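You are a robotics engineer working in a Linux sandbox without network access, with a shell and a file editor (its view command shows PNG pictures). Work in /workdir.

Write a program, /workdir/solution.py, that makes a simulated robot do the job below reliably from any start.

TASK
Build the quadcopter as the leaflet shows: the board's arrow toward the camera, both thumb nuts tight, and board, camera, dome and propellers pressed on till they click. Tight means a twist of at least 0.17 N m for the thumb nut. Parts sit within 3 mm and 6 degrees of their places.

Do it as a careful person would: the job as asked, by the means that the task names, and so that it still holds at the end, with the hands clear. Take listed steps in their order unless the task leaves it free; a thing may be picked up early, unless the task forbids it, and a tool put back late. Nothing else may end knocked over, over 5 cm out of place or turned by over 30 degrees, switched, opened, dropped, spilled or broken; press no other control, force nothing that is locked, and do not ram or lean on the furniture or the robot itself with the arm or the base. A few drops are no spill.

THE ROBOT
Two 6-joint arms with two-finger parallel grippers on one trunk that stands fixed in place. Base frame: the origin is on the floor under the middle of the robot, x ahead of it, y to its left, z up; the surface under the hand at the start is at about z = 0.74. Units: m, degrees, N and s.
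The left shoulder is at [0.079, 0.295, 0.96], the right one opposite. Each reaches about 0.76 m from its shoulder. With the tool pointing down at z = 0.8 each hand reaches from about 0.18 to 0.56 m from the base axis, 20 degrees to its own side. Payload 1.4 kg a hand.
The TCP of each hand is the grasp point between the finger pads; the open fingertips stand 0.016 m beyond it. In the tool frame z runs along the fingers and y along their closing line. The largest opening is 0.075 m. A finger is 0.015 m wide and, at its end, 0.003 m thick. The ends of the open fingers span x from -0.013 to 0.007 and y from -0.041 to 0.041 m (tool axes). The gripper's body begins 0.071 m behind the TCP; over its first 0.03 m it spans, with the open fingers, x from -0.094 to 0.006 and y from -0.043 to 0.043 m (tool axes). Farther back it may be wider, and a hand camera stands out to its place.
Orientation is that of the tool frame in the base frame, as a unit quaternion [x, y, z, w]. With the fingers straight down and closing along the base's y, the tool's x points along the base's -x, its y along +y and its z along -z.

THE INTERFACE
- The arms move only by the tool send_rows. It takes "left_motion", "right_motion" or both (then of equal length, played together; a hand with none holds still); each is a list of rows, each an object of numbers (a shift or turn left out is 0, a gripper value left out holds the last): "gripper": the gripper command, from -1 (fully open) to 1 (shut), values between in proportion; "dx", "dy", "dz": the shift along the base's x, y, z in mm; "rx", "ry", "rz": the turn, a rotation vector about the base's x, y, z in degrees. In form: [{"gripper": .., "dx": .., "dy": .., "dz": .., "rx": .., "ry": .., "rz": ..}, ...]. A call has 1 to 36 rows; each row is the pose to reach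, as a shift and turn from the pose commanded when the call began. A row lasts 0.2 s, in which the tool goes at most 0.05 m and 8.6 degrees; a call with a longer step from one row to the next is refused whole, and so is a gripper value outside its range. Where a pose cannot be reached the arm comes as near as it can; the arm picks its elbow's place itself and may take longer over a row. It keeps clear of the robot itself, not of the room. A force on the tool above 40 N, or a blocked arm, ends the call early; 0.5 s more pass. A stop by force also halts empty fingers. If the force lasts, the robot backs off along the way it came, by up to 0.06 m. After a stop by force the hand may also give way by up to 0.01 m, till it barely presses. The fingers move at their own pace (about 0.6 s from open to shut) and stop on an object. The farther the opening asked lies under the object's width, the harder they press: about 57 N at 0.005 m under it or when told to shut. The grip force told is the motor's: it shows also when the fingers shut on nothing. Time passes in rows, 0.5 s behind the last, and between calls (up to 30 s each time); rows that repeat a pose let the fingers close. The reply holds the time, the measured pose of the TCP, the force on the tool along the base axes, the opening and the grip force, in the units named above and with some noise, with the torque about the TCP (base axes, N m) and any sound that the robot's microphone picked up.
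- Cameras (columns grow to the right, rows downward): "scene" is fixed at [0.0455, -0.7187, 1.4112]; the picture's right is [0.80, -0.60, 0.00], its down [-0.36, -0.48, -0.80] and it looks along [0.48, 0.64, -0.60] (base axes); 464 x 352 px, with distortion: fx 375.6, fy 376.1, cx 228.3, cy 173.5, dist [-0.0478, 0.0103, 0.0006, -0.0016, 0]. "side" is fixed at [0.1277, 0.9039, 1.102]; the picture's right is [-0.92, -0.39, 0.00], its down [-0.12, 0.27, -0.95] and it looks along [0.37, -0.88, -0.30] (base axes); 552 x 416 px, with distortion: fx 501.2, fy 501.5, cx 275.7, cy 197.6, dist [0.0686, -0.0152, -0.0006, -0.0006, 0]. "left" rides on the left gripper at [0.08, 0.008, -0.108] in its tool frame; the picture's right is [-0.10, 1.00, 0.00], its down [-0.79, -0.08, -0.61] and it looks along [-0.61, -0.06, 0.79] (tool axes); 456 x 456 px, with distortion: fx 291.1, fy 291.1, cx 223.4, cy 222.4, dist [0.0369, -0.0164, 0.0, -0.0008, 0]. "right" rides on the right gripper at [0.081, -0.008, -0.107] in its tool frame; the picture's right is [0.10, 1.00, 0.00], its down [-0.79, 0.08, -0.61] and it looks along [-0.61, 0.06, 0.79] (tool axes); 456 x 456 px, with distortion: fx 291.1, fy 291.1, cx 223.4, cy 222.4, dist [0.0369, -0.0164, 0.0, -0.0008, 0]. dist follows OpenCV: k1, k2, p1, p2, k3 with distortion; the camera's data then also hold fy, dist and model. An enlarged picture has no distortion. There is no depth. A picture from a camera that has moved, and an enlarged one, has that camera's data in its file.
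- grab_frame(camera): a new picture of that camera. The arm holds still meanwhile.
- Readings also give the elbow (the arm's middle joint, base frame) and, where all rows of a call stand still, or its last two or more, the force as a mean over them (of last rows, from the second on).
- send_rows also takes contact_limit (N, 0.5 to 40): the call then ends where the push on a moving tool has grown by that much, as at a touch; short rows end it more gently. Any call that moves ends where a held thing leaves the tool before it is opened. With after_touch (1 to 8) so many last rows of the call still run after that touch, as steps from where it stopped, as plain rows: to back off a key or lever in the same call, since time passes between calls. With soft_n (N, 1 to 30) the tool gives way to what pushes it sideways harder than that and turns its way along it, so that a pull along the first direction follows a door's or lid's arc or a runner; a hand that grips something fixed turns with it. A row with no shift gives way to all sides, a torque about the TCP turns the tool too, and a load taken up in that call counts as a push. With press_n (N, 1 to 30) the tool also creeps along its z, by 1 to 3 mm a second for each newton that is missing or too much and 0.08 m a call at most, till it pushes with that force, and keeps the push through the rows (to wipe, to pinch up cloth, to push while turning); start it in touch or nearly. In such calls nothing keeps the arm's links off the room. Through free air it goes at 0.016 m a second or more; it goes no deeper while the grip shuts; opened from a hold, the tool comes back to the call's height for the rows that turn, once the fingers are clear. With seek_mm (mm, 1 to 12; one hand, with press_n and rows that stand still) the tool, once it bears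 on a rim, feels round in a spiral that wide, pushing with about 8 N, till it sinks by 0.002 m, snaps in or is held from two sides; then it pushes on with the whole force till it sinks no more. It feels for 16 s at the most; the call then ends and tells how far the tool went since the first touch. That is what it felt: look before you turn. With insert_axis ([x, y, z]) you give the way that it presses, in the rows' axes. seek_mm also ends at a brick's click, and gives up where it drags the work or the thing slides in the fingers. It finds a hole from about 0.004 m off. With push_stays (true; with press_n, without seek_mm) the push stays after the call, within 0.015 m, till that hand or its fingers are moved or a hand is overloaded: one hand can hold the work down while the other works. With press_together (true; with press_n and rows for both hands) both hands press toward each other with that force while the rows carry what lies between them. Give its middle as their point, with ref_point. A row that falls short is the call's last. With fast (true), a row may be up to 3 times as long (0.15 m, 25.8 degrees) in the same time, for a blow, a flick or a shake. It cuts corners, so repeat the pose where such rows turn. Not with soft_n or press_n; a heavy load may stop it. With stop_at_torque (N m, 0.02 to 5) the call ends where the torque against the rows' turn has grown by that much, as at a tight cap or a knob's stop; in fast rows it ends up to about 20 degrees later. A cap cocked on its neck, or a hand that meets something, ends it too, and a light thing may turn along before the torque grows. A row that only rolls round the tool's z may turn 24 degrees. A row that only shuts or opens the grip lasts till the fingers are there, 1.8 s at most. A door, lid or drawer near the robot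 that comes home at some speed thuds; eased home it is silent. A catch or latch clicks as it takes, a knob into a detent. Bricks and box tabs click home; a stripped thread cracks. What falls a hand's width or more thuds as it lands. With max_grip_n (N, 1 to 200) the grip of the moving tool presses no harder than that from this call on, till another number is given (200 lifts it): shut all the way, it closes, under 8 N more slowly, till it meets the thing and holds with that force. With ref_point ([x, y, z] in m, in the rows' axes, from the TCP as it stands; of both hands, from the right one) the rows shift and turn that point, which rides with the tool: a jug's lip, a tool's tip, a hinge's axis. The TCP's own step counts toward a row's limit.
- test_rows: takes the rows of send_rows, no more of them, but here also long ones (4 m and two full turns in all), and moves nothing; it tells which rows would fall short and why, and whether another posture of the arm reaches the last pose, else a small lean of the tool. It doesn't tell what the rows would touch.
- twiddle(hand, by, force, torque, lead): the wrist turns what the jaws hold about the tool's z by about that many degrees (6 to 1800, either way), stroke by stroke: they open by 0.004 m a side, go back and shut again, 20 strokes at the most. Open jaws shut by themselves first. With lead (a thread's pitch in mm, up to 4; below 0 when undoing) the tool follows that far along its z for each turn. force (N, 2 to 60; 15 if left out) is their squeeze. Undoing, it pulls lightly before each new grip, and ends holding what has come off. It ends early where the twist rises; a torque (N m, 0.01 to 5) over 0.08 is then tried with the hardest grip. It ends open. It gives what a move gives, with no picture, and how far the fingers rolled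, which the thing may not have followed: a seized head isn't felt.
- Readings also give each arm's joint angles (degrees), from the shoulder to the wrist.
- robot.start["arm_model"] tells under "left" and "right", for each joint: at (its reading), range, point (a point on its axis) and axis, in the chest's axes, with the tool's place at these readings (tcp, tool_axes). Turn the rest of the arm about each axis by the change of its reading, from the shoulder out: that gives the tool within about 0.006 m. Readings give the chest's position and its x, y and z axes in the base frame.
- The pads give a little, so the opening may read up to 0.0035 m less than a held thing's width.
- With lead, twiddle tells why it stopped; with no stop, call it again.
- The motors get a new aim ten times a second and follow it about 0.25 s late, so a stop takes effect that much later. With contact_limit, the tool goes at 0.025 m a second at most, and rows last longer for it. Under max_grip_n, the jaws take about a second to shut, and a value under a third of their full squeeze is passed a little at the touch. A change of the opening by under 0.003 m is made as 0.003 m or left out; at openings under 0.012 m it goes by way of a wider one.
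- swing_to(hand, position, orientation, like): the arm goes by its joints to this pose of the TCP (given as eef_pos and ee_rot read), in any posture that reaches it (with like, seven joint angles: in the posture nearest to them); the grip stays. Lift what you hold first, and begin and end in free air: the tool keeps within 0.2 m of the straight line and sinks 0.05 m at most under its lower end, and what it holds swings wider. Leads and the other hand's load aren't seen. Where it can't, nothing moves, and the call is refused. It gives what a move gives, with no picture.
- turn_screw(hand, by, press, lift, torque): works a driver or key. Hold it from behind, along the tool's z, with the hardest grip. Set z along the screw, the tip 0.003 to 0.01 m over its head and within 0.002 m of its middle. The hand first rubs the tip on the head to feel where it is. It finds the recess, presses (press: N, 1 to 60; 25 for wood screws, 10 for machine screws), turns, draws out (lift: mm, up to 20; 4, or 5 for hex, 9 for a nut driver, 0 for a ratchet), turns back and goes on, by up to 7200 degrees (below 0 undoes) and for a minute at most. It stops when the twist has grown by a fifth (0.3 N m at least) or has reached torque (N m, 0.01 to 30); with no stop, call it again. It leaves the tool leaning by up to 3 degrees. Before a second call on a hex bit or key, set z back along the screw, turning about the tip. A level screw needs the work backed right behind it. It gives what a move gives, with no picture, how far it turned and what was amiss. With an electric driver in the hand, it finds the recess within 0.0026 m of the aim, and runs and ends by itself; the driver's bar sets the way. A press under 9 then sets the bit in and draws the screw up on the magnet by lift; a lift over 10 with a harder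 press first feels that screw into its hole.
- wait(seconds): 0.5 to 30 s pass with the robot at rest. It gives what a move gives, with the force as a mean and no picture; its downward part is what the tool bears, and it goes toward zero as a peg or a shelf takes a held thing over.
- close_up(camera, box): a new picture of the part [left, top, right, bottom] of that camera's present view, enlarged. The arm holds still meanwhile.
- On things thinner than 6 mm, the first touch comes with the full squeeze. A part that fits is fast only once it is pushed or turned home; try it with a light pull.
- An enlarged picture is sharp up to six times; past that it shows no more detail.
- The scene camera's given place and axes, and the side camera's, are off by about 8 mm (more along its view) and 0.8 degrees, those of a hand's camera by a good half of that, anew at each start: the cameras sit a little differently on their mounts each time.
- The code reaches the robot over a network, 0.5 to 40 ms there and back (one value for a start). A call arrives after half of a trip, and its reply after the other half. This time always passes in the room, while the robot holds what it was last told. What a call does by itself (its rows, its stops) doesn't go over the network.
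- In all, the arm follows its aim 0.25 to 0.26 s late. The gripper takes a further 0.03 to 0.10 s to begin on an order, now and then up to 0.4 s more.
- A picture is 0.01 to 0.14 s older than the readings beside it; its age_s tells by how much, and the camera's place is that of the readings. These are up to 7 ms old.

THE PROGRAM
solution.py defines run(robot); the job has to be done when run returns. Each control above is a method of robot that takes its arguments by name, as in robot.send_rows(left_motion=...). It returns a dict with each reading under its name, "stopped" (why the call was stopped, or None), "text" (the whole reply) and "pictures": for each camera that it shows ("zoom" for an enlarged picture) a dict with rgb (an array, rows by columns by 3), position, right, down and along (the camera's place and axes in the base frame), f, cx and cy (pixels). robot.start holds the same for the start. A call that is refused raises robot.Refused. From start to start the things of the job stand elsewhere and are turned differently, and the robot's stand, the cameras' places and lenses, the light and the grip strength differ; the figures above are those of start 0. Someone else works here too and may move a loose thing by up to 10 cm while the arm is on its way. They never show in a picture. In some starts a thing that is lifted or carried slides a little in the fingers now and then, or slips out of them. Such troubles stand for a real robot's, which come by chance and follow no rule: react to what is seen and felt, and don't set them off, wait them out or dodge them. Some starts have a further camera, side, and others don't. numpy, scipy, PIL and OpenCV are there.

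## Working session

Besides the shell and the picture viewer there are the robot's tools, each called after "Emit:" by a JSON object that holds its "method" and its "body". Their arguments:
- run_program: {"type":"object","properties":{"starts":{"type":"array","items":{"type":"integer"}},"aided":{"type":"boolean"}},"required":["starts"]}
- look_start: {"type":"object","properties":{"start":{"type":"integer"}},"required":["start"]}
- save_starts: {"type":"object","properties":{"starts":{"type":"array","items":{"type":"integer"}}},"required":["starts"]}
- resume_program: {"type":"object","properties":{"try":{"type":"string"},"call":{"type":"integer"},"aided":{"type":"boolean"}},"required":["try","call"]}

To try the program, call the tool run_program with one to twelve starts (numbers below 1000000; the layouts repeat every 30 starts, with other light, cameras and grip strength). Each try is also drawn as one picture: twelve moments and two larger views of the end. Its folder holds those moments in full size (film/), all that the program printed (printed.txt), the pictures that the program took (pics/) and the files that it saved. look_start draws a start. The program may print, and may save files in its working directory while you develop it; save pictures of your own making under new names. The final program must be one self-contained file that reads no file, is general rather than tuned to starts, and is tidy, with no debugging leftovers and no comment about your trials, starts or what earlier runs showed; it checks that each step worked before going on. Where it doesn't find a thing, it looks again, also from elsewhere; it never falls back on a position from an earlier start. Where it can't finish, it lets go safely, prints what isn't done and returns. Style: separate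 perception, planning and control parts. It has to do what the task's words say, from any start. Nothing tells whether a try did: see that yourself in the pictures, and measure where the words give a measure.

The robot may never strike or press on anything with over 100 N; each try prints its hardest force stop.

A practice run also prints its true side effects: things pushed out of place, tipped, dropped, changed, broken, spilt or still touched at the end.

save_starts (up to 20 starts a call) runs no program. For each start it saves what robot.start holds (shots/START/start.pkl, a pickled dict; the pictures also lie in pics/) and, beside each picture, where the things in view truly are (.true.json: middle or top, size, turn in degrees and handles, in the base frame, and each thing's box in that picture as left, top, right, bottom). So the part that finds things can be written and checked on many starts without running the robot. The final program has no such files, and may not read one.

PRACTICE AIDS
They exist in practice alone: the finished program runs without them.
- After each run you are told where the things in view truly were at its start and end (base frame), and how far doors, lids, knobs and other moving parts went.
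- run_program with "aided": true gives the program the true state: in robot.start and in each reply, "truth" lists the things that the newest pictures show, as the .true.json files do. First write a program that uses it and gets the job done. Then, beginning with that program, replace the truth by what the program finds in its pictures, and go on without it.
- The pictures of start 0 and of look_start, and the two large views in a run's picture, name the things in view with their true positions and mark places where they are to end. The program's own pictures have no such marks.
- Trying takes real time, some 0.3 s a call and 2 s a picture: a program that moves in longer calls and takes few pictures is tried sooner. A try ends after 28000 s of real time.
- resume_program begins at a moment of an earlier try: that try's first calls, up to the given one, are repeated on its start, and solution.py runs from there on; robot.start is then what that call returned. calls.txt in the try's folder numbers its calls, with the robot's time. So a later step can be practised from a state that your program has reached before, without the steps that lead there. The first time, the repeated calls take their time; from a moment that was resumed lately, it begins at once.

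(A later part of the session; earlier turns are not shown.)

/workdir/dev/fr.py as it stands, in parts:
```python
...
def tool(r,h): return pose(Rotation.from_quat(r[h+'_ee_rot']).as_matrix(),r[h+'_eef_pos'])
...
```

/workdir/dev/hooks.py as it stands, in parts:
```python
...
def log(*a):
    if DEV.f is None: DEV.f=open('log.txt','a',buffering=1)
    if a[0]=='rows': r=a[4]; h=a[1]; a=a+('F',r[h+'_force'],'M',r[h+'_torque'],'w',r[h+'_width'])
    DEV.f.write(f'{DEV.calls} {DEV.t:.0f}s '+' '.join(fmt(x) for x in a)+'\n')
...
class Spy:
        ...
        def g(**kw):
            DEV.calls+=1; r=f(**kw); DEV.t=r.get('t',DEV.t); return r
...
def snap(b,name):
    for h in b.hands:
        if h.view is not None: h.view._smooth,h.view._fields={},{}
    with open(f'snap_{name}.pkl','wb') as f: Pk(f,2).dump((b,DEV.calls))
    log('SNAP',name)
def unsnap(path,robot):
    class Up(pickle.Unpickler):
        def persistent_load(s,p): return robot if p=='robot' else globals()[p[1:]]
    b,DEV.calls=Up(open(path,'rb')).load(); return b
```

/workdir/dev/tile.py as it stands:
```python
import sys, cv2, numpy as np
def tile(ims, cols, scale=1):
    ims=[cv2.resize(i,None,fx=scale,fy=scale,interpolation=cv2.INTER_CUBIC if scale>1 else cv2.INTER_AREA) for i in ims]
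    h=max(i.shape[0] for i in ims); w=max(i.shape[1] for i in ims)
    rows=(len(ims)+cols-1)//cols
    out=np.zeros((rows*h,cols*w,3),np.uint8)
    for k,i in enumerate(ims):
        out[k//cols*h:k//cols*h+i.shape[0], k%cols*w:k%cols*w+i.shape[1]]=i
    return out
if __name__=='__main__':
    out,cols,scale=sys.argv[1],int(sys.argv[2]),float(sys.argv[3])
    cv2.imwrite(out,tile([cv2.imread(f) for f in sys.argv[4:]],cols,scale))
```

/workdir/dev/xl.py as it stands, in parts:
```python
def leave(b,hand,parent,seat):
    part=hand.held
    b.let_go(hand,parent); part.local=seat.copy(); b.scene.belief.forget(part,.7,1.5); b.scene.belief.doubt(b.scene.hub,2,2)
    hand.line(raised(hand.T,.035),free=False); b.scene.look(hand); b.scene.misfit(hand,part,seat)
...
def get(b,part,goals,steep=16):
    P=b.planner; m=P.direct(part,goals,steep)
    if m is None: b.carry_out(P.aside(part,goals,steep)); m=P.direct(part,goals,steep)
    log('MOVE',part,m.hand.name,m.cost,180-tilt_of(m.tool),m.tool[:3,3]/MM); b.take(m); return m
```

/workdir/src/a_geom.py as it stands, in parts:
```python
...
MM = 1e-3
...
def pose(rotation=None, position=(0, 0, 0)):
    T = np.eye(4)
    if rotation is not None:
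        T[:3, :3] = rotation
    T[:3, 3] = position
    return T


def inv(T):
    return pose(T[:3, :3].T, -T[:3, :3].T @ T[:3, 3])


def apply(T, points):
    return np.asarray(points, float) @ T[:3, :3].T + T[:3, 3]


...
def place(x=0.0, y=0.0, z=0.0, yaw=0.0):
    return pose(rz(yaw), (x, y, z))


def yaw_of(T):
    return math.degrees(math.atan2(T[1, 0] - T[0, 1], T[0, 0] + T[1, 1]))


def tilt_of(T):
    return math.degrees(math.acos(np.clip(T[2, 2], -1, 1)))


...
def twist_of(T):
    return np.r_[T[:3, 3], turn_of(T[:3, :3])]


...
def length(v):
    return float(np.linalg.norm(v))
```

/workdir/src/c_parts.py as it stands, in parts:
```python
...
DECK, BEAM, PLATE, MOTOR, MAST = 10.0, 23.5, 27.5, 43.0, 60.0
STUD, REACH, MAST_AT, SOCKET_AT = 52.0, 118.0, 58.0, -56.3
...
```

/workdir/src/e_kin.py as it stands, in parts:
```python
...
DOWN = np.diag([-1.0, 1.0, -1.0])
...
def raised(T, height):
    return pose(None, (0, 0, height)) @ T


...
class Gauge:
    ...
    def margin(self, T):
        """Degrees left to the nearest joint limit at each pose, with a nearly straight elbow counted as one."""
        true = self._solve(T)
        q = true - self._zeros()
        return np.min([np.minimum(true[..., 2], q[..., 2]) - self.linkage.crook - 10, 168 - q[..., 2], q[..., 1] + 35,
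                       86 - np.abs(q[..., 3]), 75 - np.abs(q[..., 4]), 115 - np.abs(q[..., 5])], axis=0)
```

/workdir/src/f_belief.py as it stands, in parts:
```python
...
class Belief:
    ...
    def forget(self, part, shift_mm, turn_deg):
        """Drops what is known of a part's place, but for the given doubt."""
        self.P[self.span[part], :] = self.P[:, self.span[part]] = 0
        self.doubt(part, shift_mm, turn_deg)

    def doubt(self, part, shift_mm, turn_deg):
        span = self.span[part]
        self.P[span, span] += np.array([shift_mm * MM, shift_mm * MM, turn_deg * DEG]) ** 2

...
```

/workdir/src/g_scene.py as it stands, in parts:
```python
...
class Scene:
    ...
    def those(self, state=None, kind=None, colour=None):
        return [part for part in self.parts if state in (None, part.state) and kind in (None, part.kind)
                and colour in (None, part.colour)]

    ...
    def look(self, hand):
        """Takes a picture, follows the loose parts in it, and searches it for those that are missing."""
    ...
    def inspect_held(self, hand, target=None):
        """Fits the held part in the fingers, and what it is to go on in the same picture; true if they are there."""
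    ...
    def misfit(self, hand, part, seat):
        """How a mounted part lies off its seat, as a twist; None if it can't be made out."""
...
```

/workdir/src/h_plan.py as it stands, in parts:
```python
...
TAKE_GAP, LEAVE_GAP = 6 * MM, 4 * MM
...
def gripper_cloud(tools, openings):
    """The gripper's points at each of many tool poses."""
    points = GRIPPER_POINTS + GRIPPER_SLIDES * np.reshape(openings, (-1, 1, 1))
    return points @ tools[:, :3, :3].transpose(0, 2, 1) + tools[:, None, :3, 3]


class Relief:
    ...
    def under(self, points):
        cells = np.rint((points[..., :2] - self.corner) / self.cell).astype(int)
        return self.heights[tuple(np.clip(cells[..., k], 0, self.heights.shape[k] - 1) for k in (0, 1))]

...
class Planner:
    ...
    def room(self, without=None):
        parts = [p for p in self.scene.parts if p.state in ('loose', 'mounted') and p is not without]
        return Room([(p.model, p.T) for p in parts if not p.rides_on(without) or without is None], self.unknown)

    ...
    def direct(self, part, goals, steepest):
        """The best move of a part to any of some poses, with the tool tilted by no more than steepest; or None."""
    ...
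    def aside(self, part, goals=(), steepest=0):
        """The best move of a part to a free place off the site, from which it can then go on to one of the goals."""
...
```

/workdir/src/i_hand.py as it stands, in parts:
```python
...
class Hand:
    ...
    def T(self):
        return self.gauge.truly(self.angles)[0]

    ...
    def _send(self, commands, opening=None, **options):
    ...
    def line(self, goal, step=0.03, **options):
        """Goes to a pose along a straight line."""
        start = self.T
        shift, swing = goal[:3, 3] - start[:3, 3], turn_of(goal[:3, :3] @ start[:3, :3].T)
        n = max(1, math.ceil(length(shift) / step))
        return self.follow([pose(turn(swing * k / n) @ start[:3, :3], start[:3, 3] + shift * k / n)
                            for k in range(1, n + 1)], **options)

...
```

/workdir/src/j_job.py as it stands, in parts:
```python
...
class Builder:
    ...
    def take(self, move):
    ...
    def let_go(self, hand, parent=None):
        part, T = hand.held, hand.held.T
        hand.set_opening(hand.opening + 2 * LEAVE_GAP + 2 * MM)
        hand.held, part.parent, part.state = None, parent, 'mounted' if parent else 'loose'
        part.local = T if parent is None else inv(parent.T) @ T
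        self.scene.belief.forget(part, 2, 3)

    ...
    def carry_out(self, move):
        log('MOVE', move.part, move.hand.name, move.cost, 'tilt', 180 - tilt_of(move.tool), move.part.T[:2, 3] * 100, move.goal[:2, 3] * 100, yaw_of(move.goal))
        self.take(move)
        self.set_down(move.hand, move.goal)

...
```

```bash
cd /workdir; cat src/j_job.py dev/hooks.py dev/xl.py dev/x1.py dev/x2.py dev/mk.sh dev/lg.sh dev/lib.py dev/t8.py
```

```text
# ======================================================================================
# Control: taking, setting down and mounting parts
# ======================================================================================

# Where a hand looks from (x, y to its own side, z, heading to its own side, tilt); the first is where it rests.
STATIONS = [(0.27, 0.42, 0.97, 15, 0), (0.28, 0.12, 0.97, -15, 0), (0.46, 0.16, 0.94, -15, 8), (0.47, 0.4, 0.94, 10, 8),
            (0.33, 0.2, 0.93, -95, 0), (0.56, 0.28, 0.93, 0, 22), (0.55, 0.1, 0.93, -20, 25), (0.4, 0.3, 0.95, 0, 0)]
CARRY = 0.085


class Setback(Exception):
    """A step went wrong; it may be tried again."""


class Builder:
    def __init__(self, robot):
        self.robot = robot
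        self.hands = [Hand(robot, name) for name in HANDS]
        self.scene = Scene(self.hands)
        self.planner = None

    def lowest(self, hand, T):
        """The height over the table of the lowest point of the fingers or of what they hold, with the tool at T."""
        points = FINGERTIP if hand.held is None else np.vstack([FINGERTIP, apply(hand.held.local, hand.held.model.corners)])
        return apply(T, points)[:, 2].min() - TABLE

    def above(self, hand, T, height=CARRY):
        return raised(T, max(0.0, height - self.lowest(hand, T)))

    def travel(self, hand, goal, opening=None):
        """Rises, if need be, and goes over everything to a pose."""
        if self.lowest(hand, hand.T) < CARRY - 0.01:
            hand.line(self.above(hand, hand.T), free=False)
        hand.get_in_step()
        path = [self.above(hand, T) for T in hand.sweep(self.above(hand, goal))]
        if not hand.follow(path, opening=opening):
            raise Setback('the arm was stopped on its way')

    def go_to_station(self, hand, index):
        x, y, z, heading, tilt = STATIONS[index]
        self.travel(hand, aimed((x, y * hand.side, z), heading * hand.side, tilt), WIDE)

    def rest(self, hand):
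        if length(hand.T[:2, 3] - (STATIONS[0][0], STATIONS[0][1] * hand.side)) > 0.03:
            self.go_to_station(hand, 0)

    def make_way(self, hand):
        for other in self.hands:
            if other is not hand:
                self.rest(other)

    def survey(self):
        for hand in self.hands:
            self.make_way(hand)
            self.go_to_station(hand, 2)
            self.scene.calibrate(hand)
            for index in (2, 1, 4, 0, 3):
                self.go_to_station(hand, index)
                self.scene.look(hand)
        for index, hand in itertools.product((5, 6, 7, 2, 3, 1), self.hands):
            if self.scene.those('unseen'):
                self.make_way(hand)
                self.go_to_station(hand, index)
                self.scene.look(hand)
        self.planner = Planner(self.scene)

    def take(self, move):
        hand, part = move.hand, move.part
        self.make_way(hand)
        planned = part.T
        self.travel(hand, planned @ move.tool, move.width + 2 * TAKE_GAP)
        self.scene.look(hand)
        if part.state != 'loose' or not self.scene.inspect(hand, part):
            raise Setback(f'the {part} is not where it was')
        if length(part.T[:3, 3] - planned[:3, 3]) > 0.008:
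            raise Setback(f'the {part} has moved')
        top = min(part.model.corners[:, 2].max(), 0.07) + 0.008
        hand.line(self.above(hand, part.T @ move.tool, top))
        if not self.scene.inspect(hand, part):
            raise Setback(f'the {part} is not where it was')
        hand.line(part.T @ move.tool, step=0.012)
        log('take error', twist_of(inv(part.T @ move.tool) @ hand.T) / U)
        hand.set_opening(0)
        log('gripped', part, hand.opening / MM, move.width / MM)
        if not -0.005 < hand.opening - move.width < 0.003:
            hand.set_opening(move.width + 2 * TAKE_GAP)
            self.scene.belief.doubt(part, 5, 5)
            raise Setback(f'the fingers missed the {part}')
        local = inv(hand.T) @ part.T
        local[1, 3] -= (local @ move.tool)[1, 3]
        part.state, part.parent, part.local, hand.held, hand.taken = 'held', hand, local, part, local
        hand.line(self.above(hand, hand.T))
        self.scene.inspect_held(hand)

    def let_go(self, hand, parent=None):
        part, T = hand.held, hand.held.T
        hand.set_opening(hand.opening + 2 * LEAVE_GAP + 2 * MM)
        hand.held, part.parent, part.state = None, parent, 'mounted' if parent else 'loose'
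        part.local = T if parent is None else inv(parent.T) @ T
        self.scene.belief.forget(part, 2, 3)

    def set_down(self, hand, goal):
        part = hand.held
        self.travel(hand, goal @ inv(part.local))
        self.scene.look(hand)
        self.scene.inspect_held(hand)
        hand.line(raised(goal, 0.01) @ inv(part.local))
        hand.line(raised(goal, -0.001) @ inv(part.local), step=0.005, free=False)
        self.let_go(hand)
        part.local = place(*part.T[:2, 3], TABLE, yaw_of(part.T))
        hand.line(self.above(hand, hand.T), free=False)
        self.scene.look(hand)

    def carry_out(self, move):
        log('MOVE', move.part, move.hand.name, move.cost, 'tilt', 180 - tilt_of(move.tool), move.part.T[:2, 3] * 100, move.goal[:2, 3] * 100, yaw_of(move.goal))
        self.take(move)
        self.set_down(move.hand, move.goal)

    def align(self, hand, parent, seat, height):
        """Brings the held part over its seat, to the given height above it."""
        part = hand.held
        self.travel(hand, parent.T @ seat @ inv(part.local))
        self.scene.look(hand)
        self.scene.inspect_held(hand, parent)
        hand.line(raised(parent.T @ seat, height + 0.015) @ inv(part.local))
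        self.scene.look(hand)
        self.scene.inspect_held(hand, parent)
        for attempt in range(4):
            hand.line(raised(parent.T @ seat, height) @ inv(part.local), step=0.01)
            self.scene.inspect_held(hand, parent)
            off = twist_of(inv(raised(parent.T @ seat, height)) @ part.T)
            log('ALIGN', part, off / U)
            if length(off[:2]) < 0.8 * MM:
                break
import pickle, os, sys, time, traceback
U=np.array([MM]*3+[DEG]*3)
np.set_printoptions(linewidth=250,suppress=True,precision=2)
class DEV: calls=0; t=0.0; f=None; n=0; show=True
def fmt(x):
    if isinstance(x,(float,np.floating)): return f'{x:.2f}'
    if isinstance(x,tuple): return '('+' '.join(fmt(y) for y in x)+')'
    if isinstance(x,dict) and 'text' in x:
        extra=[l for l in x['text'].split('\n') if not any(l.startswith(k+':') for k in x if k not in('stopped',))]
        return f"stopped={x.get('stopped')} "+' | '.join(extra)[:700]+' '+' '.join(f"{k}={v}" for k,v in x.items() if k not in('text','pictures','stopped','t') and not k.startswith(('left_','right_','chest')))
    return str(x)
def log(*a):
    if DEV.f is None: DEV.f=open('log.txt','a',buffering=1)
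    if a[0]=='rows': r=a[4]; h=a[1]; a=a+('F',r[h+'_force'],'M',r[h+'_torque'],'w',r[h+'_width'])
    DEV.f.write(f'{DEV.calls} {DEV.t:.0f}s '+' '.join(fmt(x) for x in a)+'\n')
def show(scene,hand,view,tag,extra=()):
    if not DEV.show: return
    im=np.clip(view.rgb*np.array([190,185,170]),0,255).astype(np.uint8)[:,:,::-1].copy()
    items=scene._around(hand,view)+list(extra)
    for k,(m,T) in enumerate(items):
        o=Outline(view,m,T,[x for j,x in enumerate(items) if j!=k],spacing=4)
        for q,s in zip(view.pixels(apply(T,o.points)).round().astype(int),o.signed): im[q[1],q[0]]=(0,255,0) if s else (255,0,255)
    cv2.putText(im,f'{DEV.calls} {tag}',(4,448),0,.5,(0,255,255))
    cv2.imwrite(f'o{DEV.calls:04d}_{tag}.jpg',im,[1,92,cv2.IMWRITE_JPEG_SAMPLING_FACTOR,cv2.IMWRITE_JPEG_SAMPLING_FACTOR_444])
class Spy:
    def __init__(s,r): s._r=r; s.start=r.start; s.Refused=r.Refused
    def __getattr__(s,k):
        f=getattr(s._r,k)
        def g(**kw):
            DEV.calls+=1; r=f(**kw); DEV.t=r.get('t',DEV.t); return r
        return g
class Pk(pickle.Pickler):
    def persistent_id(s,o):
        if isinstance(o,Spy): return 'robot'
        if isinstance(o,type) and globals().get(o.__name__) is o and o.__module__==Spy.__module__: return 'C'+o.__name__
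def snap(b,name):
    for h in b.hands:
        if h.view is not None: h.view._smooth,h.view._fields={},{}
    with open(f'snap_{name}.pkl','wb') as f: Pk(f,2).dump((b,DEV.calls))
    log('SNAP',name)
def unsnap(path,robot):
    class Up(pickle.Unpickler):
        def persistent_load(s,p): return robot if p=='robot' else globals()[p[1:]]
    b,DEV.calls=Up(open(path,'rb')).load(); return b
def leave(b,hand,parent,seat):
    part=hand.held
    b.let_go(hand,parent); part.local=seat.copy(); b.scene.belief.forget(part,.7,1.5); b.scene.belief.doubt(b.scene.hub,2,2)
    hand.line(raised(hand.T,.035),free=False); b.scene.look(hand); b.scene.misfit(hand,part,seat)
def probe(b,hand,parent,seat,step=1.5,n=14,stop=32):
    part=hand.held
    for i in range(n):
        c=raised(hand.command,-step*MM); r=hand._send([c,c,c])
        f=r.get(hand.name+'_mean force',r[hand.name+'_force'])
        log('PROBE',twist_of(inv(parent.T@seat)@part.T)/U,f)
        if r['stopped'] or f[2]>stop or 'click' in r['text']: log('TEXT',r['text'][-200:]); break
    b.scene.belief.doubt(b.scene.hub,2,2)
    b.scene.inspect_held(hand,parent); log('SEEN',twist_of(inv(parent.T@seat)@part.T)/U)
def get(b,part,goals,steep=16):
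    P=b.planner; m=P.direct(part,goals,steep)
    if m is None: b.carry_out(P.aside(part,goals,steep)); m=P.direct(part,goals,steep)
    log('MOVE',part,m.hand.name,m.cost,180-tilt_of(m.tool),m.tool[:3,3]/MM); b.take(m); return m
def run(robot):
    print(os.getcwd(), os.path.exists('/workdir/runs/011_start0/log.pkl'))
    robot=Spy(robot); b=Builder(robot); b.survey(); snap(b,'survey')
    print('unseen',[str(p) for p in b.scene.those('unseen')])
    for p in b.scene.those('loose'): log('PART',p,p.T[:2,3]*100,yaw_of(p.T))
def run(robot):
    robot=Spy(robot); b=unsnap('/workdir/runs/014_start0/snap_camera_over.pkl',robot); sc=b.scene; P=b.planner
    seat=place(0,SOCKET_AT*MM,DECK*MM); h=b.hands[0]
    probe(b,h,sc.hub,seat); leave(b,h,sc.hub,seat); snap(b,'camera')
    seat=place(0,0,DECK*MM); part=sc.those(kind='board')[0]; m=get(b,part,[sc.hub.T@seat])
    b.align(m.hand,sc.hub,seat,.007); snap(b,'board_over')
    probe(b,m.hand,sc.hub,seat); leave(b,m.hand,sc.hub,seat); snap(b,'board')
#!/bin/bash
# usage: mk.sh tail.py ...  -> solution.py
cd /workdir; python3 - "$@" <<'PY'
import sys,glob
parts=[open(f).read().strip('\n') for f in sorted(glob.glob('src/*.py'))+sys.argv[1:]]
open('solution.py','w').write('\n\n\n'.join(parts)+'\n')
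compile(open('solution.py').read(),'s','exec')
PY
#!/bin/bash
# lg.sh RUN [extra egrep -v pattern]
grep -vE " follow | try |${2:-zzzz}" /workdir/runs/$1*/log.txt | sed -E 's/(left|right) joints allow[^]]*\]//; s/stopped=None//; s/  +/ /g' | cut -c1-${W:-190}
import sys,os,json,pickle,time,glob
sys.path.insert(0,'/workdir/dev')
for f in sorted(glob.glob('/workdir/src/*.py')): exec(compile(open(f).read(),f,'exec'))
from tile import tile
np.set_printoptions(linewidth=220,suppress=True,precision=2)
U=np.array([MM]*3+[DEG]*3)
def overlay(view,items,scale=2,flip=True):
    im=np.clip(view.rgb*np.array([190,185,170]),0,255).astype(np.uint8)[:,:,::-1]
    im=cv2.resize(im,None,fx=scale,fy=scale,interpolation=cv2.INTER_CUBIC)
    for k,(m,T) in enumerate(items):
        o=Outline(view,m,T,[x for j,x in enumerate(items) if j!=k],spacing=5/scale)
        for q,s in zip(view.pixels(apply(T,o.points)),o.signed):
            x,y=((q+.5)*scale-.5).round().astype(int); im[y:y+1+(scale>1.4),x:x+1+(scale>1.4)]=(0,255,0) if s else (255,0,255)
    return im[::-1,::-1].copy() if flip else im
exec(open('/workdir/dev/hooks.py').read())
DEV.f=sys.stdout; DEV.show=False
def topview(b,extra=()):
    sc=b.scene; s=900; im=np.full((int(.76*s),int(1.4*s),3),60,np.uint8)
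    px=lambda p:np.c_[(.7-p[...,1])*s,(.86-p[...,0])*s].round().astype(np.int32)
    if b.planner is not None:
        for q in px(GRID[b.planner.unknown.heights<TABLE]): cv2.rectangle(im,tuple(q-2),tuple(q+2),(170,170,170),-1)
    items=[(p.model,p.T) for p in sc.parts if p.state!='unseen']+list(extra); hs=[]
    for m,T in items:
        for h,f in zip(m.hulls(apply(T,m.corners)),m.features): hs.append((h[:,2].max(),px(h),np.clip(np.linalg.solve(TO_FEATURE,f)[::-1]*235,0,255)))
    for z,q,c in sorted(hs,key=lambda x:x[0]): cv2.fillConvexPoly(im,cv2.convexHull(q),tuple(map(float,c)))
    return im
from lib import *
b=unsnap('../runs/013_start0/snap_survey.pkl',None); t=time.time(); b.planner=P=Planner(b.scene); print(len(GRIPPER_POINTS),time.time()-t)
for k,g in P.grips.items(): print(k,len(g.tools),np.unique(g.tilts,return_counts=True)[1])
site=P.choose_site(); print(site[:2,3],time.time()-t)
print([str(p) for p in P.in_zone(P.zone(site,95))],[str(p) for p in P.in_zone(P.zone(site))])
ex=[]
for p in P.in_zone(P.zone(site)):
    t=time.time(); m=P.aside(p); print(p,m.hand.name,m.cost,m.goal[:2,3],yaw_of(m.goal),time.time()-t); p.local=m.goal
m=P.direct(b.scene.hub,[site],20); print(m.hand.name,m.cost,180-tilt_of(m.tool),yaw_of(site@m.tool@pose(DOWN)))
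room=P.room()
for p in b.scene.parts:
    tk=P._takes(P.room(p),p); g=P.grips[p.kind]
    print(p,[(h.name,int(np.isfinite(c).sum()),round(c.min(),1),g.tilts[np.argmin(c)]) for h,c in tk.items() if np.isfinite(c).any()])
cv2.imwrite('../v/a.png',topview(b))
```

```bash
cd /workdir; cat > dev/x2.py <<'EOF'
def run(robot):
    robot=Spy(robot); b=unsnap('/workdir/runs/014_start0/snap_camera_over.pkl',robot); sc=b.scene; P=b.planner
    seat=place(0,SOCKET_AT*MM,DECK*MM); h=b.hands[0]; part=h.held
    for force in (8,15,22,30):
        r=h._send([h.command]*10,press_n=force,insert_axis=[0,0,-1])
        log('TEXT',r['text'].replace('\n',' | '))
        log('PRESS',force,twist_of(inv(sc.hub.T@seat)@part.T)/U,r['left_force'])
        sc.belief.doubt(sc.hub,2,2)
        sc.inspect_held(h,sc.hub); log('SEEN',twist_of(inv(sc.hub.T@seat)@part.T)/U)
        r=robot.wait(seconds=.5); log('TEXT',r['text'].replace('\n',' | '))
        if r.get('heard'): break
    leave(b,h,sc.hub,seat); snap(b,'camera')
EOF
dev/mk.sh dev/hooks.py dev/xl.py dev/x2.py
```

```text
(no output)
```

Emit:
{"method": "resume_program", "body": {"try": "014_start0", "call": 103}}

```text
start 0: the program ran to its end; ended at 120 s after 16 calls; force stops 0; side effects: qd camera on the floor; qd hub is still touched; picture: runs/016_start0/film.png
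truly, at the start (base frame, m): quadcopter hub middle [0.515, 0.034, 0.773], turned 179.0 degrees; motor arm middle [0.477, -0.193, 0.765], turned -165.0 degrees; rotor guard middle [0.454, -0.354, 0.754], turned 132.0 degrees; motor arm middle [0.459, 0.146, 0.765], turned -178.0 degrees; rotor guard middle [0.621, 0.267, 0.754], turned 89.0 degrees; motor arm middle [0.481, 0.264, 0.765], turned 92.0 degrees; rotor guard middle [0.596, 0.393, 0.754], turned -78.0 degrees; motor arm middle [0.634, -0.167, 0.765], turned -113.0 degrees; rotor guard middle [0.678, -0.345, 0.754], turned -71.0 degrees; top plate middle [0.49, -0.1, 0.748], turned 0.0 degrees; flight battery middle [0.295, 0.305, 0.755], turned 24.0 degrees; kit propeller middle [0.295, -0.302, 0.748], turned -96.0 degrees; kit propeller middle [0.364, 0.382, 0.748], turned 175.0 degrees; kit propeller middle [0.442, 0.426, 0.748], turned 1.0 degrees; kit propeller middle [0.374, 0.022, 0.748], turned 3.0 degrees; control board middle [0.372, 0.31, 0.745], turned 150.0 degrees
truly, at the end (base frame, m): quadcopter hub middle [0.357, 0.002, 0.774], turned -91.0 degrees; motor arm middle [0.477, -0.193, 0.765], turned -165.0 degrees; rotor guard middle [0.454, -0.354, 0.754], turned 132.0 degrees; motor arm middle [0.459, 0.146, 0.765], turned -178.0 degrees; rotor guard middle [0.621, 0.267, 0.754], turned 89.0 degrees; motor arm middle [0.481, 0.264, 0.765], turned 92.0 degrees; rotor guard middle [0.596, 0.393, 0.754], turned -78.0 degrees; motor arm middle [0.634, -0.167, 0.765], turned -113.0 degrees; rotor guard middle [0.678, -0.345, 0.754], turned -71.0 degrees; top plate middle [0.49, -0.1, 0.748], turned 0.0 degrees; flight battery middle [0.295, 0.305, 0.755], turned 24.0 degrees; kit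 propeller middle [0.295, -0.302, 0.748], turned -96.0 degrees; kit propeller middle [0.364, 0.382, 0.748], turned 175.0 degrees; kit propeller middle [0.442, 0.426, 0.748], turned 1.0 degrees; kit propeller middle [0.367, -0.237, 0.748], turned -30.0 degrees; control board middle [0.372, 0.31, 0.745], turned 150.0 degrees
```

```bash
cd /workdir; W=900 dev/lg.sh 016 | cut -c1-900; ls runs/016_start0 runs/016_start0/film; cat runs/016_start0/calls.txt | tail -20 | cut -c1-200
```

```text
104 104s rows left 10 {'press_n': 8, 'insert_axis': [0, 0, -1]} F [-0.3, 1.7, 8.3] M [0.03, -0.17, 0.0] w 0.02
104 104s TEXT t: 103.8 | left_eef_pos: [0.297, -0.0043, 0.7807] | left_ee_rot: [-0.035, 0.999, -0.03, -0.017] | left_force: [-0.3, 1.7, 8.3] | left_mean force: [-0.82, 0.79, 7.35] | left_torque: [0.03, -0.17, 0.0] | left_width: 0.0209 | left_grasp_force: 57.0 | left_joint angles: [45.5, 41.7, 0.0, 95.3, 41.7, 86.2, 49.5] | left_elbow: [0.1968, 0.1611, 1.157] | right_eef_pos: [0.2628, -0.4142, 0.9689] | right_ee_rot: [0.11, 0.994, 0.005, 0.002] | right_force: [0.9, -0.1, 0.0] | right_mean force: [1.29, -0.43, 0.62] | right_torque: [0.02, -0.04, 0.04] | right_width: 0.0751 | right_grasp_force: 0.1 | right_joint angles: [-27.1, 0.7, 0.0, 106.4, 72.9, 89.4, -14.5] | right_elbow: [0.0811, -0.311, 1.224] | | chest position: [0.0, -0.0, 0.9602] | chest axes: [[1.0, 0.0, 0.0001], [0.0, 1.0, 0.0], [-0.0001, 0.0, 1.0]]
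104 104s PRESS 8 [ 0.69 -0.38 4.08 -0.15 0.16 0.19] [-0.3, 1.7, 8.3]
105 104s held red camera 0.77 135.00 [-0.01 -0.87 0.01 -0.11 0.15 -0.08] free 0.78 [-0.02 -0.93 0.11 -0.13 0.17 -0.07]
105 104s SEEN [ 0.33 0.06 4.73 -0.2 0.07 0.01]
106 105s TEXT t: 105.4 | left_eef_pos: [0.297, -0.0043, 0.7807] | left_ee_rot: [-0.035, 0.999, -0.031, -0.017] | left_force: [-0.5, -0.1, 8.9] | left_mean force: [-0.72, 1.04, 8.28] | left_torque: [0.09, -0.08, 0.04] | left_width: 0.0209 | left_grasp_force: 57.0 | left_joint angles: [45.5, 41.7, 0.0, 95.3, 41.7, 86.2, 49.5] | left_elbow: [0.1968, 0.1611, 1.157] | right_eef_pos: [0.2628, -0.4142, 0.9689] | right_ee_rot: [0.11, 0.994, 0.005, 0.002] | right_force: [1.5, -0.2, -0.6] | right_mean force: [1.46, -0.45, 0.31] | right_torque: [0.04, -0.04, 0.02] | right_width: 0.0751 | right_grasp_force: 0.1 | right_joint angles: [-27.1, 0.7, 0.0, 106.4, 72.9, 89.4, -14.5] | right_elbow: [0.0811, -0.311, 1.224] | chest position: [0.0, -0.0, 0.9602] | chest axes: [[1.0, 0.0, 0.0001], [0.0, 1.0, 0.0], [-0.0001, 0.0, 1.0]]
107 108s rows left 10 {'press_n': 15, 'insert_axis': [0, 0, -1]} F [-0.8, 1.4, 14.6] M [0.32, -0.2, -0.01] w 0.02
107 108s TEXT t: 108.0 | left_eef_pos: [0.2971, -0.0044, 0.7797] | left_ee_rot: [-0.035, 0.999, -0.031, -0.018] | left_force: [-0.8, 1.4, 14.6] | left_mean force: [-1.3, 1.78, 14.64] | left_torque: [0.32, -0.2, -0.01] | left_width: 0.0209 | left_grasp_force: 56.9 | left_joint angles: [45.4, 41.8, 0.0, 95.4, 41.5, 86.0, 49.5] | left_elbow: [0.198, 0.1601, 1.157] | right_eef_pos: [0.2627, -0.4142, 0.9689] | right_ee_rot: [0.11, 0.994, 0.005, 0.002] | right_force: [0.6, 1.0, 0.0] | right_mean force: [1.34, -0.43, 0.46] | right_torque: [0.03, -0.01, 0.0] | right_width: 0.0751 | right_grasp_force: 0.0 | right_joint angles: [-27.1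, 0.7, 0.0, 106.4, 72.9, 89.4, -14.5] | right_elbow: [0.0811, -0.311, 1.224] | | chest position: [0.0, -0.0, 0.9602] | chest axes: [[1.0, 0.0, 0.0002], [0.0, 1.0, 0.0], [-0.0002, 0.0, 1.0]]
107 108s PRESS 15 [ 0.51 0.08 3.68 -0.27 0. 0.03] [-0.8, 1.4, 14.6]
108 108s held red camera 0.78 134.40 [-0. -0.87 0.02 -0.11 0.13 -0.19] free 0.78 [-0.02 -0.92 0.11 -0.12 0.18 -0.06]
108 108s SEEN [ 0.37 0.13 4.49 -0.31 -0.06 -0.06]
109 109s TEXT t: 109.3 | left_eef_pos: [0.2971, -0.0045, 0.7797] | left_ee_rot: [-0.035, 0.999, -0.032, -0.018] | left_force: [-1.2, 1.5, 15.5] | left_mean force: [-0.92, 1.47, 14.81] | left_torque: [0.33, -0.15, -0.01] | left_width: 0.0209 | left_grasp_force: 57.0 | left_joint angles: [45.4, 41.8, 0.0, 95.4, 41.5, 86.0, 49.5] | left_elbow: [0.198, 0.1601, 1.157] | right_eef_pos: [0.2627, -0.4142, 0.9689] | right_ee_rot: [0.11, 0.994, 0.005, 0.002] | right_force: [0.7, 0.3, 0.8] | right_mean force: [1.05, -0.33, 0.26] | right_torque: [0.05, -0.03, 0.02] | right_width: 0.0751 | right_grasp_force: 0.1 | right_joint angles: [-27.1, 0.7, 0.0, 106.4, 72.9, 89.4, -14.5] | right_elbow: [0.0811, -0.311, 1.224] | chest position: [0.0, -0.0, 0.9602] | chest axes: [[1.0, 0.0, 0.0002], [0.0, 1.0, 0.0], [-0.0002, 0.0, 1.0]]
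110 112s rows left 10 {'press_n': 22, 'insert_axis': [0, 0, -1]} F [-3.4, 4.7, 20.9] M [0.38, -0.27, 0.03] w 0.02
110 112s TEXT t: 111.8 | left_eef_pos: [0.2973, -0.0048, 0.7786] | left_ee_rot: [-0.035, 0.999, -0.031, -0.023] | left_force: [-3.4, 4.7, 20.9] | left_mean force: [-2.49, 3.5, 21.05] | left_torque: [0.38, -0.27, 0.03] | left_width: 0.0209 | left_grasp_force: 57.4 | left_joint angles: [45.3, 42.3, 0.0, 94.9, 41.9, 85.7, 49.3] | left_elbow: [0.1988, 0.159, 1.1551] | right_eef_pos: [0.2627, -0.4142, 0.9689] | right_ee_rot: [0.11, 0.994, 0.005, 0.002] | right_force: [1.0, -0.8, 0.7] | right_mean force: [1.12, -0.44, 0.33] | right_torque: [-0.01, -0.02, 0.03] | right_width: 0.0751 | right_grasp_force: 0.1 | right_joint angles: [-27.1, 0.7, 0.0, 106.4, 72.9, 89.4, -14.5] | right_elbow: [0.0811, -0.311, 1.224] | | chest position: [-0.0001, -0.0, 0.9602] | chest axes: [[1.0, 0.0, 0.0002], [0.0, 1.0, 0.0], [-0.0002, 0.0, 1.0]]
110 112s PRESS 22 [ 0.69 0.19 3.31 -0.83 -0.04 -0.09] [-3.4, 4.7, 20.9]
111 112s held red camera 0.78 135.00 [-0.01 -0.87 0.03 -0.07 0.15 -0.14] free 0.77 [-0.02 -0.9 0.09 -0.09 0.18 -0.13]
111 112s SEEN [ 0.45 0.17 4.25 -0.76 -0.09 0.04]
112 113s TEXT t: 113.2 | left_eef_pos: [0.2971, -0.0051, 0.7786] | left_ee_rot: [-0.035, 0.999, -0.031, -0.023] | left_force: [-3.0, 2.9, 22.4] | left_mean force: [-2.13, 2.88, 21.7] | left_torque: [0.48, -0.25, 0.04] | left_width: 0.0209 | left_grasp_force: 57.5 | left_joint angles: [45.3, 42.3, 0.0, 94.9, 41.9, 85.6, 49.4] | left_elbow: [0.1988, 0.159, 1.1551] | right_eef_pos: [0.2626, -0.4142, 0.9689] | right_ee_rot: [0.11, 0.994, 0.005, 0.002] | right_force: [-0.2, -1.4, 1.2] | right_mean force: [1.34, -0.32, 0.3] | right_torque: [-0.01, -0.03, -0.01] | right_width: 0.0751 | right_grasp_force: 0.0 | right_joint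 angles: [-27.1, 0.7, 0.0, 106.4, 72.9, 89.4, -14.5] | right_elbow: [0.0811, -0.311, 1.224] | chest position: [-0.0001, -0.0, 0.9602] | chest axes: [[1.0, 0.0, 0.0002], [0.0, 1.0, 0.0], [-0.0002, 0.0, 1.0]]
113 116s rows left 10 {'press_n': 30, 'insert_axis': [0, 0, -1]} F [-3.0, 4.7, 29.4] M [0.58, -0.32, 0.01] w 0.02
113 116s TEXT t: 115.8 | left_eef_pos: [0.2967, -0.0053, 0.7775] | left_ee_rot: [-0.035, 0.999, -0.032, -0.026] | left_force: [-3.0, 4.7, 29.4] | left_mean force: [-2.77, 4.15, 28.16] | left_torque: [0.58, -0.32, 0.01] | left_width: 0.0209 | left_grasp_force: 57.1 | left_joint angles: [45.2, 42.7, 0.0, 94.6, 42.0, 85.3, 49.3] | left_elbow: [0.1999, 0.159, 1.1539] | right_eef_pos: [0.2626, -0.4142, 0.9689] | right_ee_rot: [0.11, 0.994, 0.005, 0.002] | right_force: [1.3, -0.2, 0.4] | right_mean force: [1.14, -0.36, 0.39] | right_torque: [0.03, -0.03, 0.0] | right_width: 0.0751 | right_grasp_force: 0.1 | right_joint angles: [-27.1, 0.7, 0.0, 106.4, 72.9, 89.4, -14.5] | right_elbow: [0.0811, -0.311, 1.224] | | chest position: [-0.0002, 0.0001, 0.9602] | chest axes: [[1.0, 0.0, 0.0003], [0.0, 1.0, -0.0001], [-0.0003, 0.0001, 1.0]]
113 116s PRESS 30 [ 1.01 -0.32 2.92 -1.12 -0.18 0.03] [-3.0, 4.7, 29.4]
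114 116s held red camera 0.78 137.20 [-0.04 -0.84 0.02 -0.03 0.23 0.06] free 0.78 [-0.05 -0.87 0.04 -0.07 0.26 0.04]
114 116s SEEN [ 0.74 0.11 3.42 -1.06 -0.09 0.27]
115 117s TEXT t: 117.2 | left_eef_pos: [0.2967, -0.0053, 0.7775] | left_ee_rot: [-0.035, 0.999, -0.032, -0.026] | left_force: [-2.7, 4.8, 29.8] | left_mean force: [-2.88, 4.39, 29.01] | left_torque: [0.63, -0.31, 0.03] | left_width: 0.0209 | left_grasp_force: 57.4 | left_joint angles: [45.2, 42.7, 0.0, 94.6, 42.0, 85.3, 49.3] | left_elbow: [0.1999, 0.159, 1.1539] | right_eef_pos: [0.2626, -0.4142, 0.9689] | right_ee_rot: [0.11, 0.994, 0.005, 0.002] | right_force: [1.5, -0.1, 0.0] | right_mean force: [1.03, -0.44, 0.26] | right_torque: [0.01, -0.03, 0.04] | right_width: 0.0751 | right_grasp_force: 0.0 | right_joint angles: [-27.1, 0.7, 0.0, 106.4, 72.9, 89.4, -14.5] | right_elbow: [0.0811, -0.311, 1.224] | chest position: [-0.0002, 0.0001, 0.9602] | chest axes: [[1.0, 0.0, 0.0003], [0.0, 1.0, -0.0001], [-0.0003, 0.0001, 1.0]]
116 118s rows left 1 {} F [-0.9, 2.4, 24.6] M [0.69, -0.14, -0.07] w 0.03
117 119s rows left 2 {} heard=thud, thud, thud, thud F [2.9, -2.9, 13.7] M [0.41, 0.02, 0.01] w 0.03
119 119s moved? 0.62 [ 0.08 -0.01 0. 0.17 0.02 -0.03]
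119 119s misfit red camera 0.21 185.00 [-0.28 0.78 5.41 3.92 -1.46 1.54]
119 119s SNAP camera
runs/016_start0:
calls.txt
film
film.png
log.txt
o0105_held.jpg
o0108_held.jpg
o0111_held.jpg
o0114_held.jpg
o0118_look.jpg
o0119_seat.jpg
pics
printed.txt
snap_camera.pkl
solution.py

runs/016_start0/film:
00_101s.png
01_101s.png
02_108s.png
03_108s.png
04_108s.png
05_108s.png
06_116s.png
07_116s.png
08_116s.png
09_116s.png
10_120s.png
11_120s.png
100 99.5 s grab_frame
101 99.9 s close_up
102 101.0 s send_rows
103 101.0 s close_up
104 103.8 s send_rows
105 103.8 s close_up
106 105.4 s wait
107 108.0 s send_rows
108 108.0 s close_up
109 109.3 s wait
110 111.8 s send_rows
111 111.8 s close_up
112 113.2 s wait
113 115.8 s send_rows
114 115.8 s close_up
115 117.2 s wait
116 118.1 s send_rows
117 119.1 s send_rows
118 119.1 s grab_frame
119 120.0 s close_up
```

```bash
cd /workdir; ls runs/016_start0/pics; python3 dev/tile.py v/a.png 2 1.3 runs/016_start0/o0105_held.jpg runs/016_start0/o0114_held.jpg runs/016_start0/o0118_look.jpg runs/016_start0/o0119_seat.jpg
```

```text
123_zoom.json
123_zoom.png
125_zoom.json
125_zoom.png
129_zoom.json
129_zoom.png
132_zoom.json
132_zoom.png
136_zoom.json
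136_zoom.png
140_left.json
140_left.png
141_zoom.json
141_zoom.png
```

View /workdir/v/a.png

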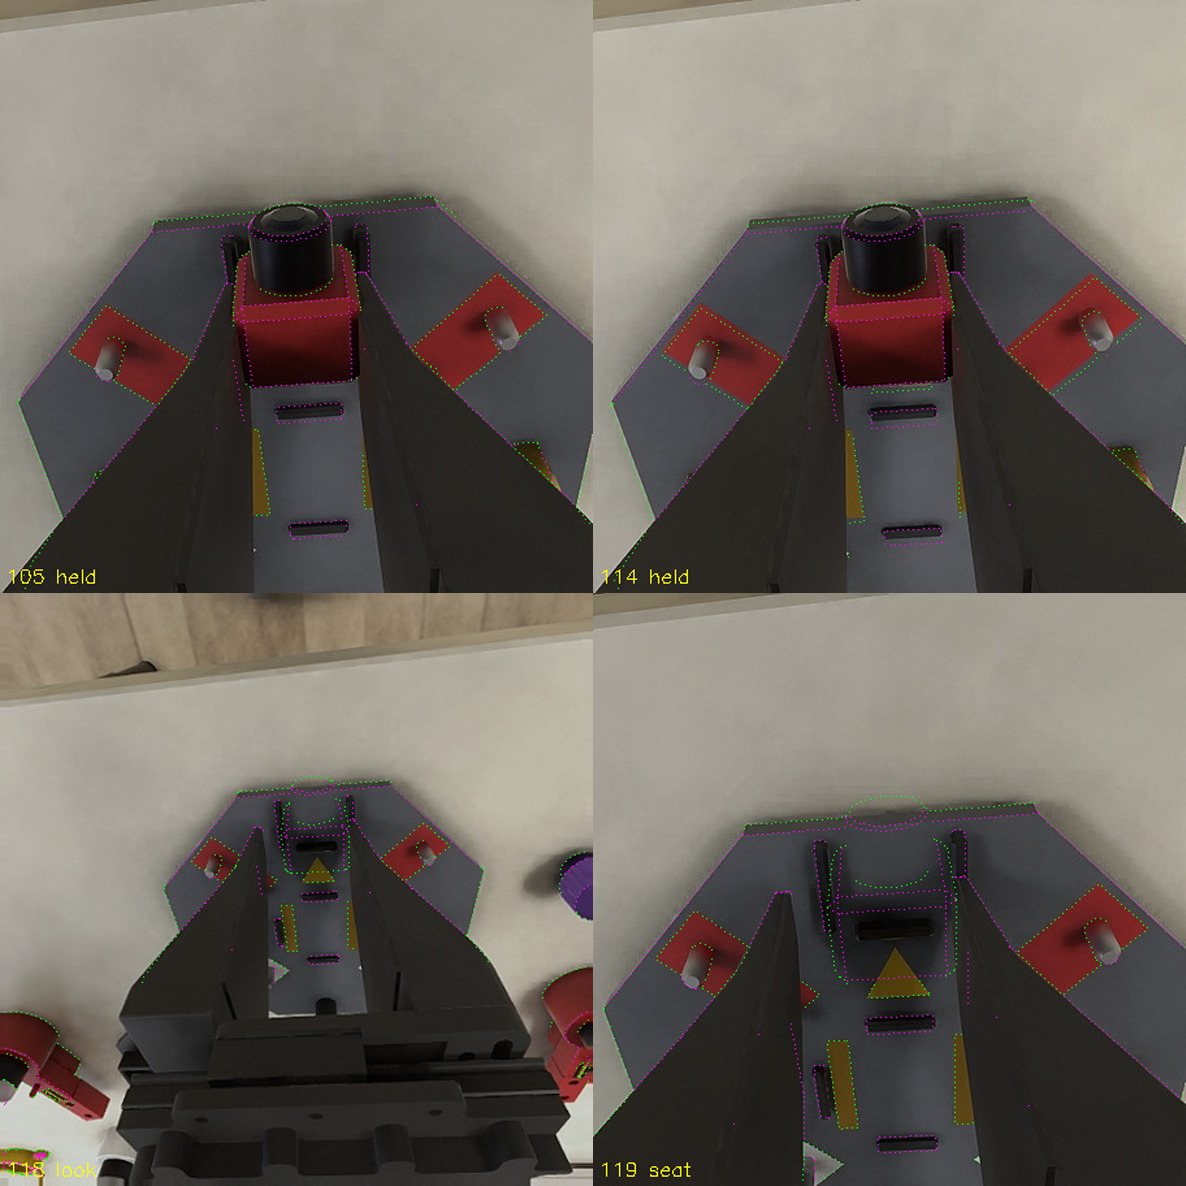

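```bash
cd /workdir; cat > dev/xl.py <<'EOF'
def leave(b,hand,parent,seat):
    part=hand.held
    b.let_go(hand,parent); part.local=seat.copy(); b.scene.belief.forget(part,.7,1.5); b.scene.belief.doubt(b.scene.hub,2,2)
    hand.line(raised(hand.T,.035),free=False); b.scene.look(hand); b.scene.misfit(hand,part,seat)
def push(b,h,parent,seat,forces=(6,14,22,30),see=True):
    part=h.held; sc=b.scene
    for force in forces:
        r=h._send([h.command]*10,press_n=force,insert_axis=[0,0,-1])
        log('PRESS',force,twist_of(inv(parent.T@seat)@part.T)/U,r[h.name+'_mean force'],r.get('heard'))
        if see:
            sc.belief.doubt(sc.hub,2,2); sc.inspect_held(h,parent); log('SEEN',twist_of(inv(parent.T@seat)@part.T)/U)
        if r.get('heard'): break
    r=h._send([h.command]*12,press_n=1,insert_axis=[0,0,-1])
    log('EASED',twist_of(inv(parent.T@seat)@part.T)/U,r[h.name+'_force'],r.get('heard'))
    sc.belief.doubt(sc.hub,2,2); sc.inspect_held(h,parent); log('SEEN',twist_of(inv(parent.T@seat)@part.T)/U)
def get(b,part,goals,steep=16):
    P=b.planner; m=P.direct(part,goals,steep)
    if m is None: b.carry_out(P.aside(part,goals,steep)); m=P.direct(part,goals,steep)
    log('MOVE',part,m.hand.name,m.cost,180-tilt_of(m.tool),m.tool[:3,3]/MM); b.take(m); return m
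EOF
cat > dev/x2.py <<'EOF'
def run(robot):
    robot=Spy(robot); b=unsnap('/workdir/runs/014_start0/snap_camera_over.pkl',robot); sc=b.scene; P=b.planner
    seat=place(0,-58.2*MM,DECK*MM); h=b.hands[0]; part=h.held
    for k in range(4):
        h.line(raised(sc.hub.T@seat,.007)@inv(part.local),step=.01); sc.inspect_held(h,sc.hub)
        off=twist_of(inv(sc.hub.T@seat)@part.T); log('ALIGN',off/U)
        if length(off[:2])<.7*MM: break
    push(b,h,sc.hub,seat)
    leave(b,h,sc.hub,seat); snap(b,'camera')
EOF
dev/mk.sh dev/hooks.py dev/xl.py dev/x2.py
cat > dev/t9.py <<'EOF'
from lib import *
b=unsnap('../runs/014_start0/snap_camera_over.pkl',None); sc=b.scene; P=b.planner
cam=sc.those(kind='camera')[0]; cam.state='mounted'; cam.parent=sc.hub; cam.local=place(0,-57.3*MM,DECK*MM)
part=sc.those(kind='board')[0]; g=P.grips['board']; room=P.room(part); goal=sc.hub.T@place(0,0,DECK*MM)
cl=gripper_cloud(goal@g.tools,g.widths+2*LEAVE_GAP)
for k in range(len(g.tools)):
    c=cl[k][:,2]-room.margins[0].under(cl[k]); i=np.argmin(c)
    print(g.tilts[k],round(yaw_of(g.tools[k]@pose(DOWN))),c[i]/MM,apply(inv(sc.hub.T),cl[k][i])/MM,[round(float(h.gauge.margin(goal@g.tools[k]))) for h in b.hands])
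EOF
cd dev; python3 t9.py
```

```text
-10 0 -0.39999151229852536 [  3.19 -22.65  13.5 ] [26, -10]
-10 90 -0.39999151229852536 [23.6   3.19 13.5 ] [26, 22]
-10 180 -0.39999151229852536 [-3.19 23.6  13.5 ] [-15, 21]
-10 -90 -0.39999151229852536 [-23.6   -3.19  13.5 ] [-9, -14]
0 0 -0.3999915122986364 [  4.3  -22.65  13.5 ] [39, -13]
0 90 -0.3999915122986364 [23.6  4.3 13.5] [39, 36]
0 180 -0.3999915122986364 [-4.3 23.6 13.5] [-18, 35]
0 -90 -0.3999915122986364 [-23.6  -4.3  13.5] [-12, -17]
8 0 -0.010306829610340351 [ -0.45 -22.65  13.89] [49, -16]
8 90 -0.010306829610340351 [23.6  -0.45 13.89] [49, 46]
8 180 -0.010306829610340351 [ 0.45 23.6  13.89] [-21, 46]
8 -90 -0.010306829610340351 [-23.6    0.45  13.89] [-15, -20]
16 0 0.0926866787508418 [ -4.2  -21.95  13.99] [58, -19]
16 90 0.0926866787508418 [21.95 -4.2  13.99] [58, 55]
16 180 0.0926866787508418 [ 4.2  21.95 13.99] [-25, 56]
16 -90 0.0926866787508418 [-21.95   4.2   13.99] [-18, -24]
24 0 -0.1778983478848417 [ -3.26 -21.95  13.72] [54, -23]
24 90 -0.1778983478848417 [21.95 -3.26 13.72] [61, 58]
24 180 -0.1778983478848417 [ 3.26 21.95 13.72] [-29, 57]
24 -90 -0.1778983478848417 [-21.95   3.26  13.72] [-22, -28]
32 0 -0.3999915122986364 [ -2.27 -21.95  13.5 ] [47, -27]
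32 90 -0.3999915122986364 [21.95 -2.27 13.5 ] [54, 51]
32 180 -0.3999915122986364 [ 2.27 21.95 13.5 ] [-33, 50]
32 -90 -0.3999915122986364 [-21.95   2.27  13.5 ] [-26, -32]
40 0 -0.39999151229852536 [ -1.23 -21.95  13.5 ] [40, -31]
40 90 -0.39999151229852536 [21.95 -1.23 13.5 ] [48, 44]
40 180 -0.39999151229852536 [ 1.23 21.95 13.5 ] [-37, 43]
40 -90 -0.39999151229852536 [-21.95   1.23  13.5 ] [-31, -37]
48 0 -0.3999915122986364 [ -0.17 -21.95  13.5 ] [33, -35]
48 90 -0.3999915122986364 [21.95 -0.17 13.5 ] [40, 37]
48 180 -0.3999915122986364 [ 0.17 21.95 13.5 ] [-42, 37]
48 -90 -1.456423072455415 [-4.78 58.26 65.54] [-35, -41]
```

Emit:
{"method": "resume_program", "body": {"try": "014_start0", "call": 103}}

```text
start 0: the program ran to its end; ended at 124 s after 22 calls; force stops 0; side effects: none; picture: runs/017_start0/film.png
truly, at the start (base frame, m): quadcopter hub middle [0.515, 0.034, 0.773], turned 179.0 degrees; motor arm middle [0.477, -0.193, 0.765], turned -165.0 degrees; rotor guard middle [0.454, -0.354, 0.754], turned 132.0 degrees; motor arm middle [0.459, 0.146, 0.765], turned -178.0 degrees; rotor guard middle [0.621, 0.267, 0.754], turned 89.0 degrees; motor arm middle [0.481, 0.264, 0.765], turned 92.0 degrees; rotor guard middle [0.596, 0.393, 0.754], turned -78.0 degrees; motor arm middle [0.634, -0.167, 0.765], turned -113.0 degrees; rotor guard middle [0.678, -0.345, 0.754], turned -71.0 degrees; top plate middle [0.49, -0.1, 0.748], turned 0.0 degrees; flight battery middle [0.295, 0.305, 0.755], turned 24.0 degrees; kit propeller middle [0.295, -0.302, 0.748], turned -96.0 degrees; kit propeller middle [0.364, 0.382, 0.748], turned 175.0 degrees; kit propeller middle [0.442, 0.426, 0.748], turned 1.0 degrees; kit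 propeller middle [0.374, 0.022, 0.748], turned 3.0 degrees; control board middle [0.372, 0.31, 0.745], turned 150.0 degrees
truly, at the end (base frame, m): quadcopter hub middle [0.357, 0.002, 0.773], turned -91.0 degrees; motor arm middle [0.477, -0.193, 0.765], turned -165.0 degrees; rotor guard middle [0.454, -0.354, 0.754], turned 132.0 degrees; motor arm middle [0.459, 0.146, 0.765], turned -178.0 degrees; rotor guard middle [0.621, 0.267, 0.754], turned 89.0 degrees; motor arm middle [0.481, 0.264, 0.765], turned 92.0 degrees; rotor guard middle [0.596, 0.393, 0.754], turned -78.0 degrees; motor arm middle [0.634, -0.167, 0.765], turned -113.0 degrees; rotor guard middle [0.678, -0.345, 0.754], turned -71.0 degrees; top plate middle [0.49, -0.1, 0.748], turned 0.0 degrees; flight battery middle [0.295, 0.305, 0.755], turned 24.0 degrees; kit propeller middle [0.295, -0.302, 0.748], turned -96.0 degrees; kit propeller middle [0.364, 0.382, 0.748], turned 175.0 degrees; kit propeller middle [0.442, 0.426, 0.748], turned 1.0 degrees; kit propeller middle [0.367, -0.237, 0.748], turned -30.0 degrees; control board middle [0.372, 0.31, 0.745], turned 150.0 degrees
```

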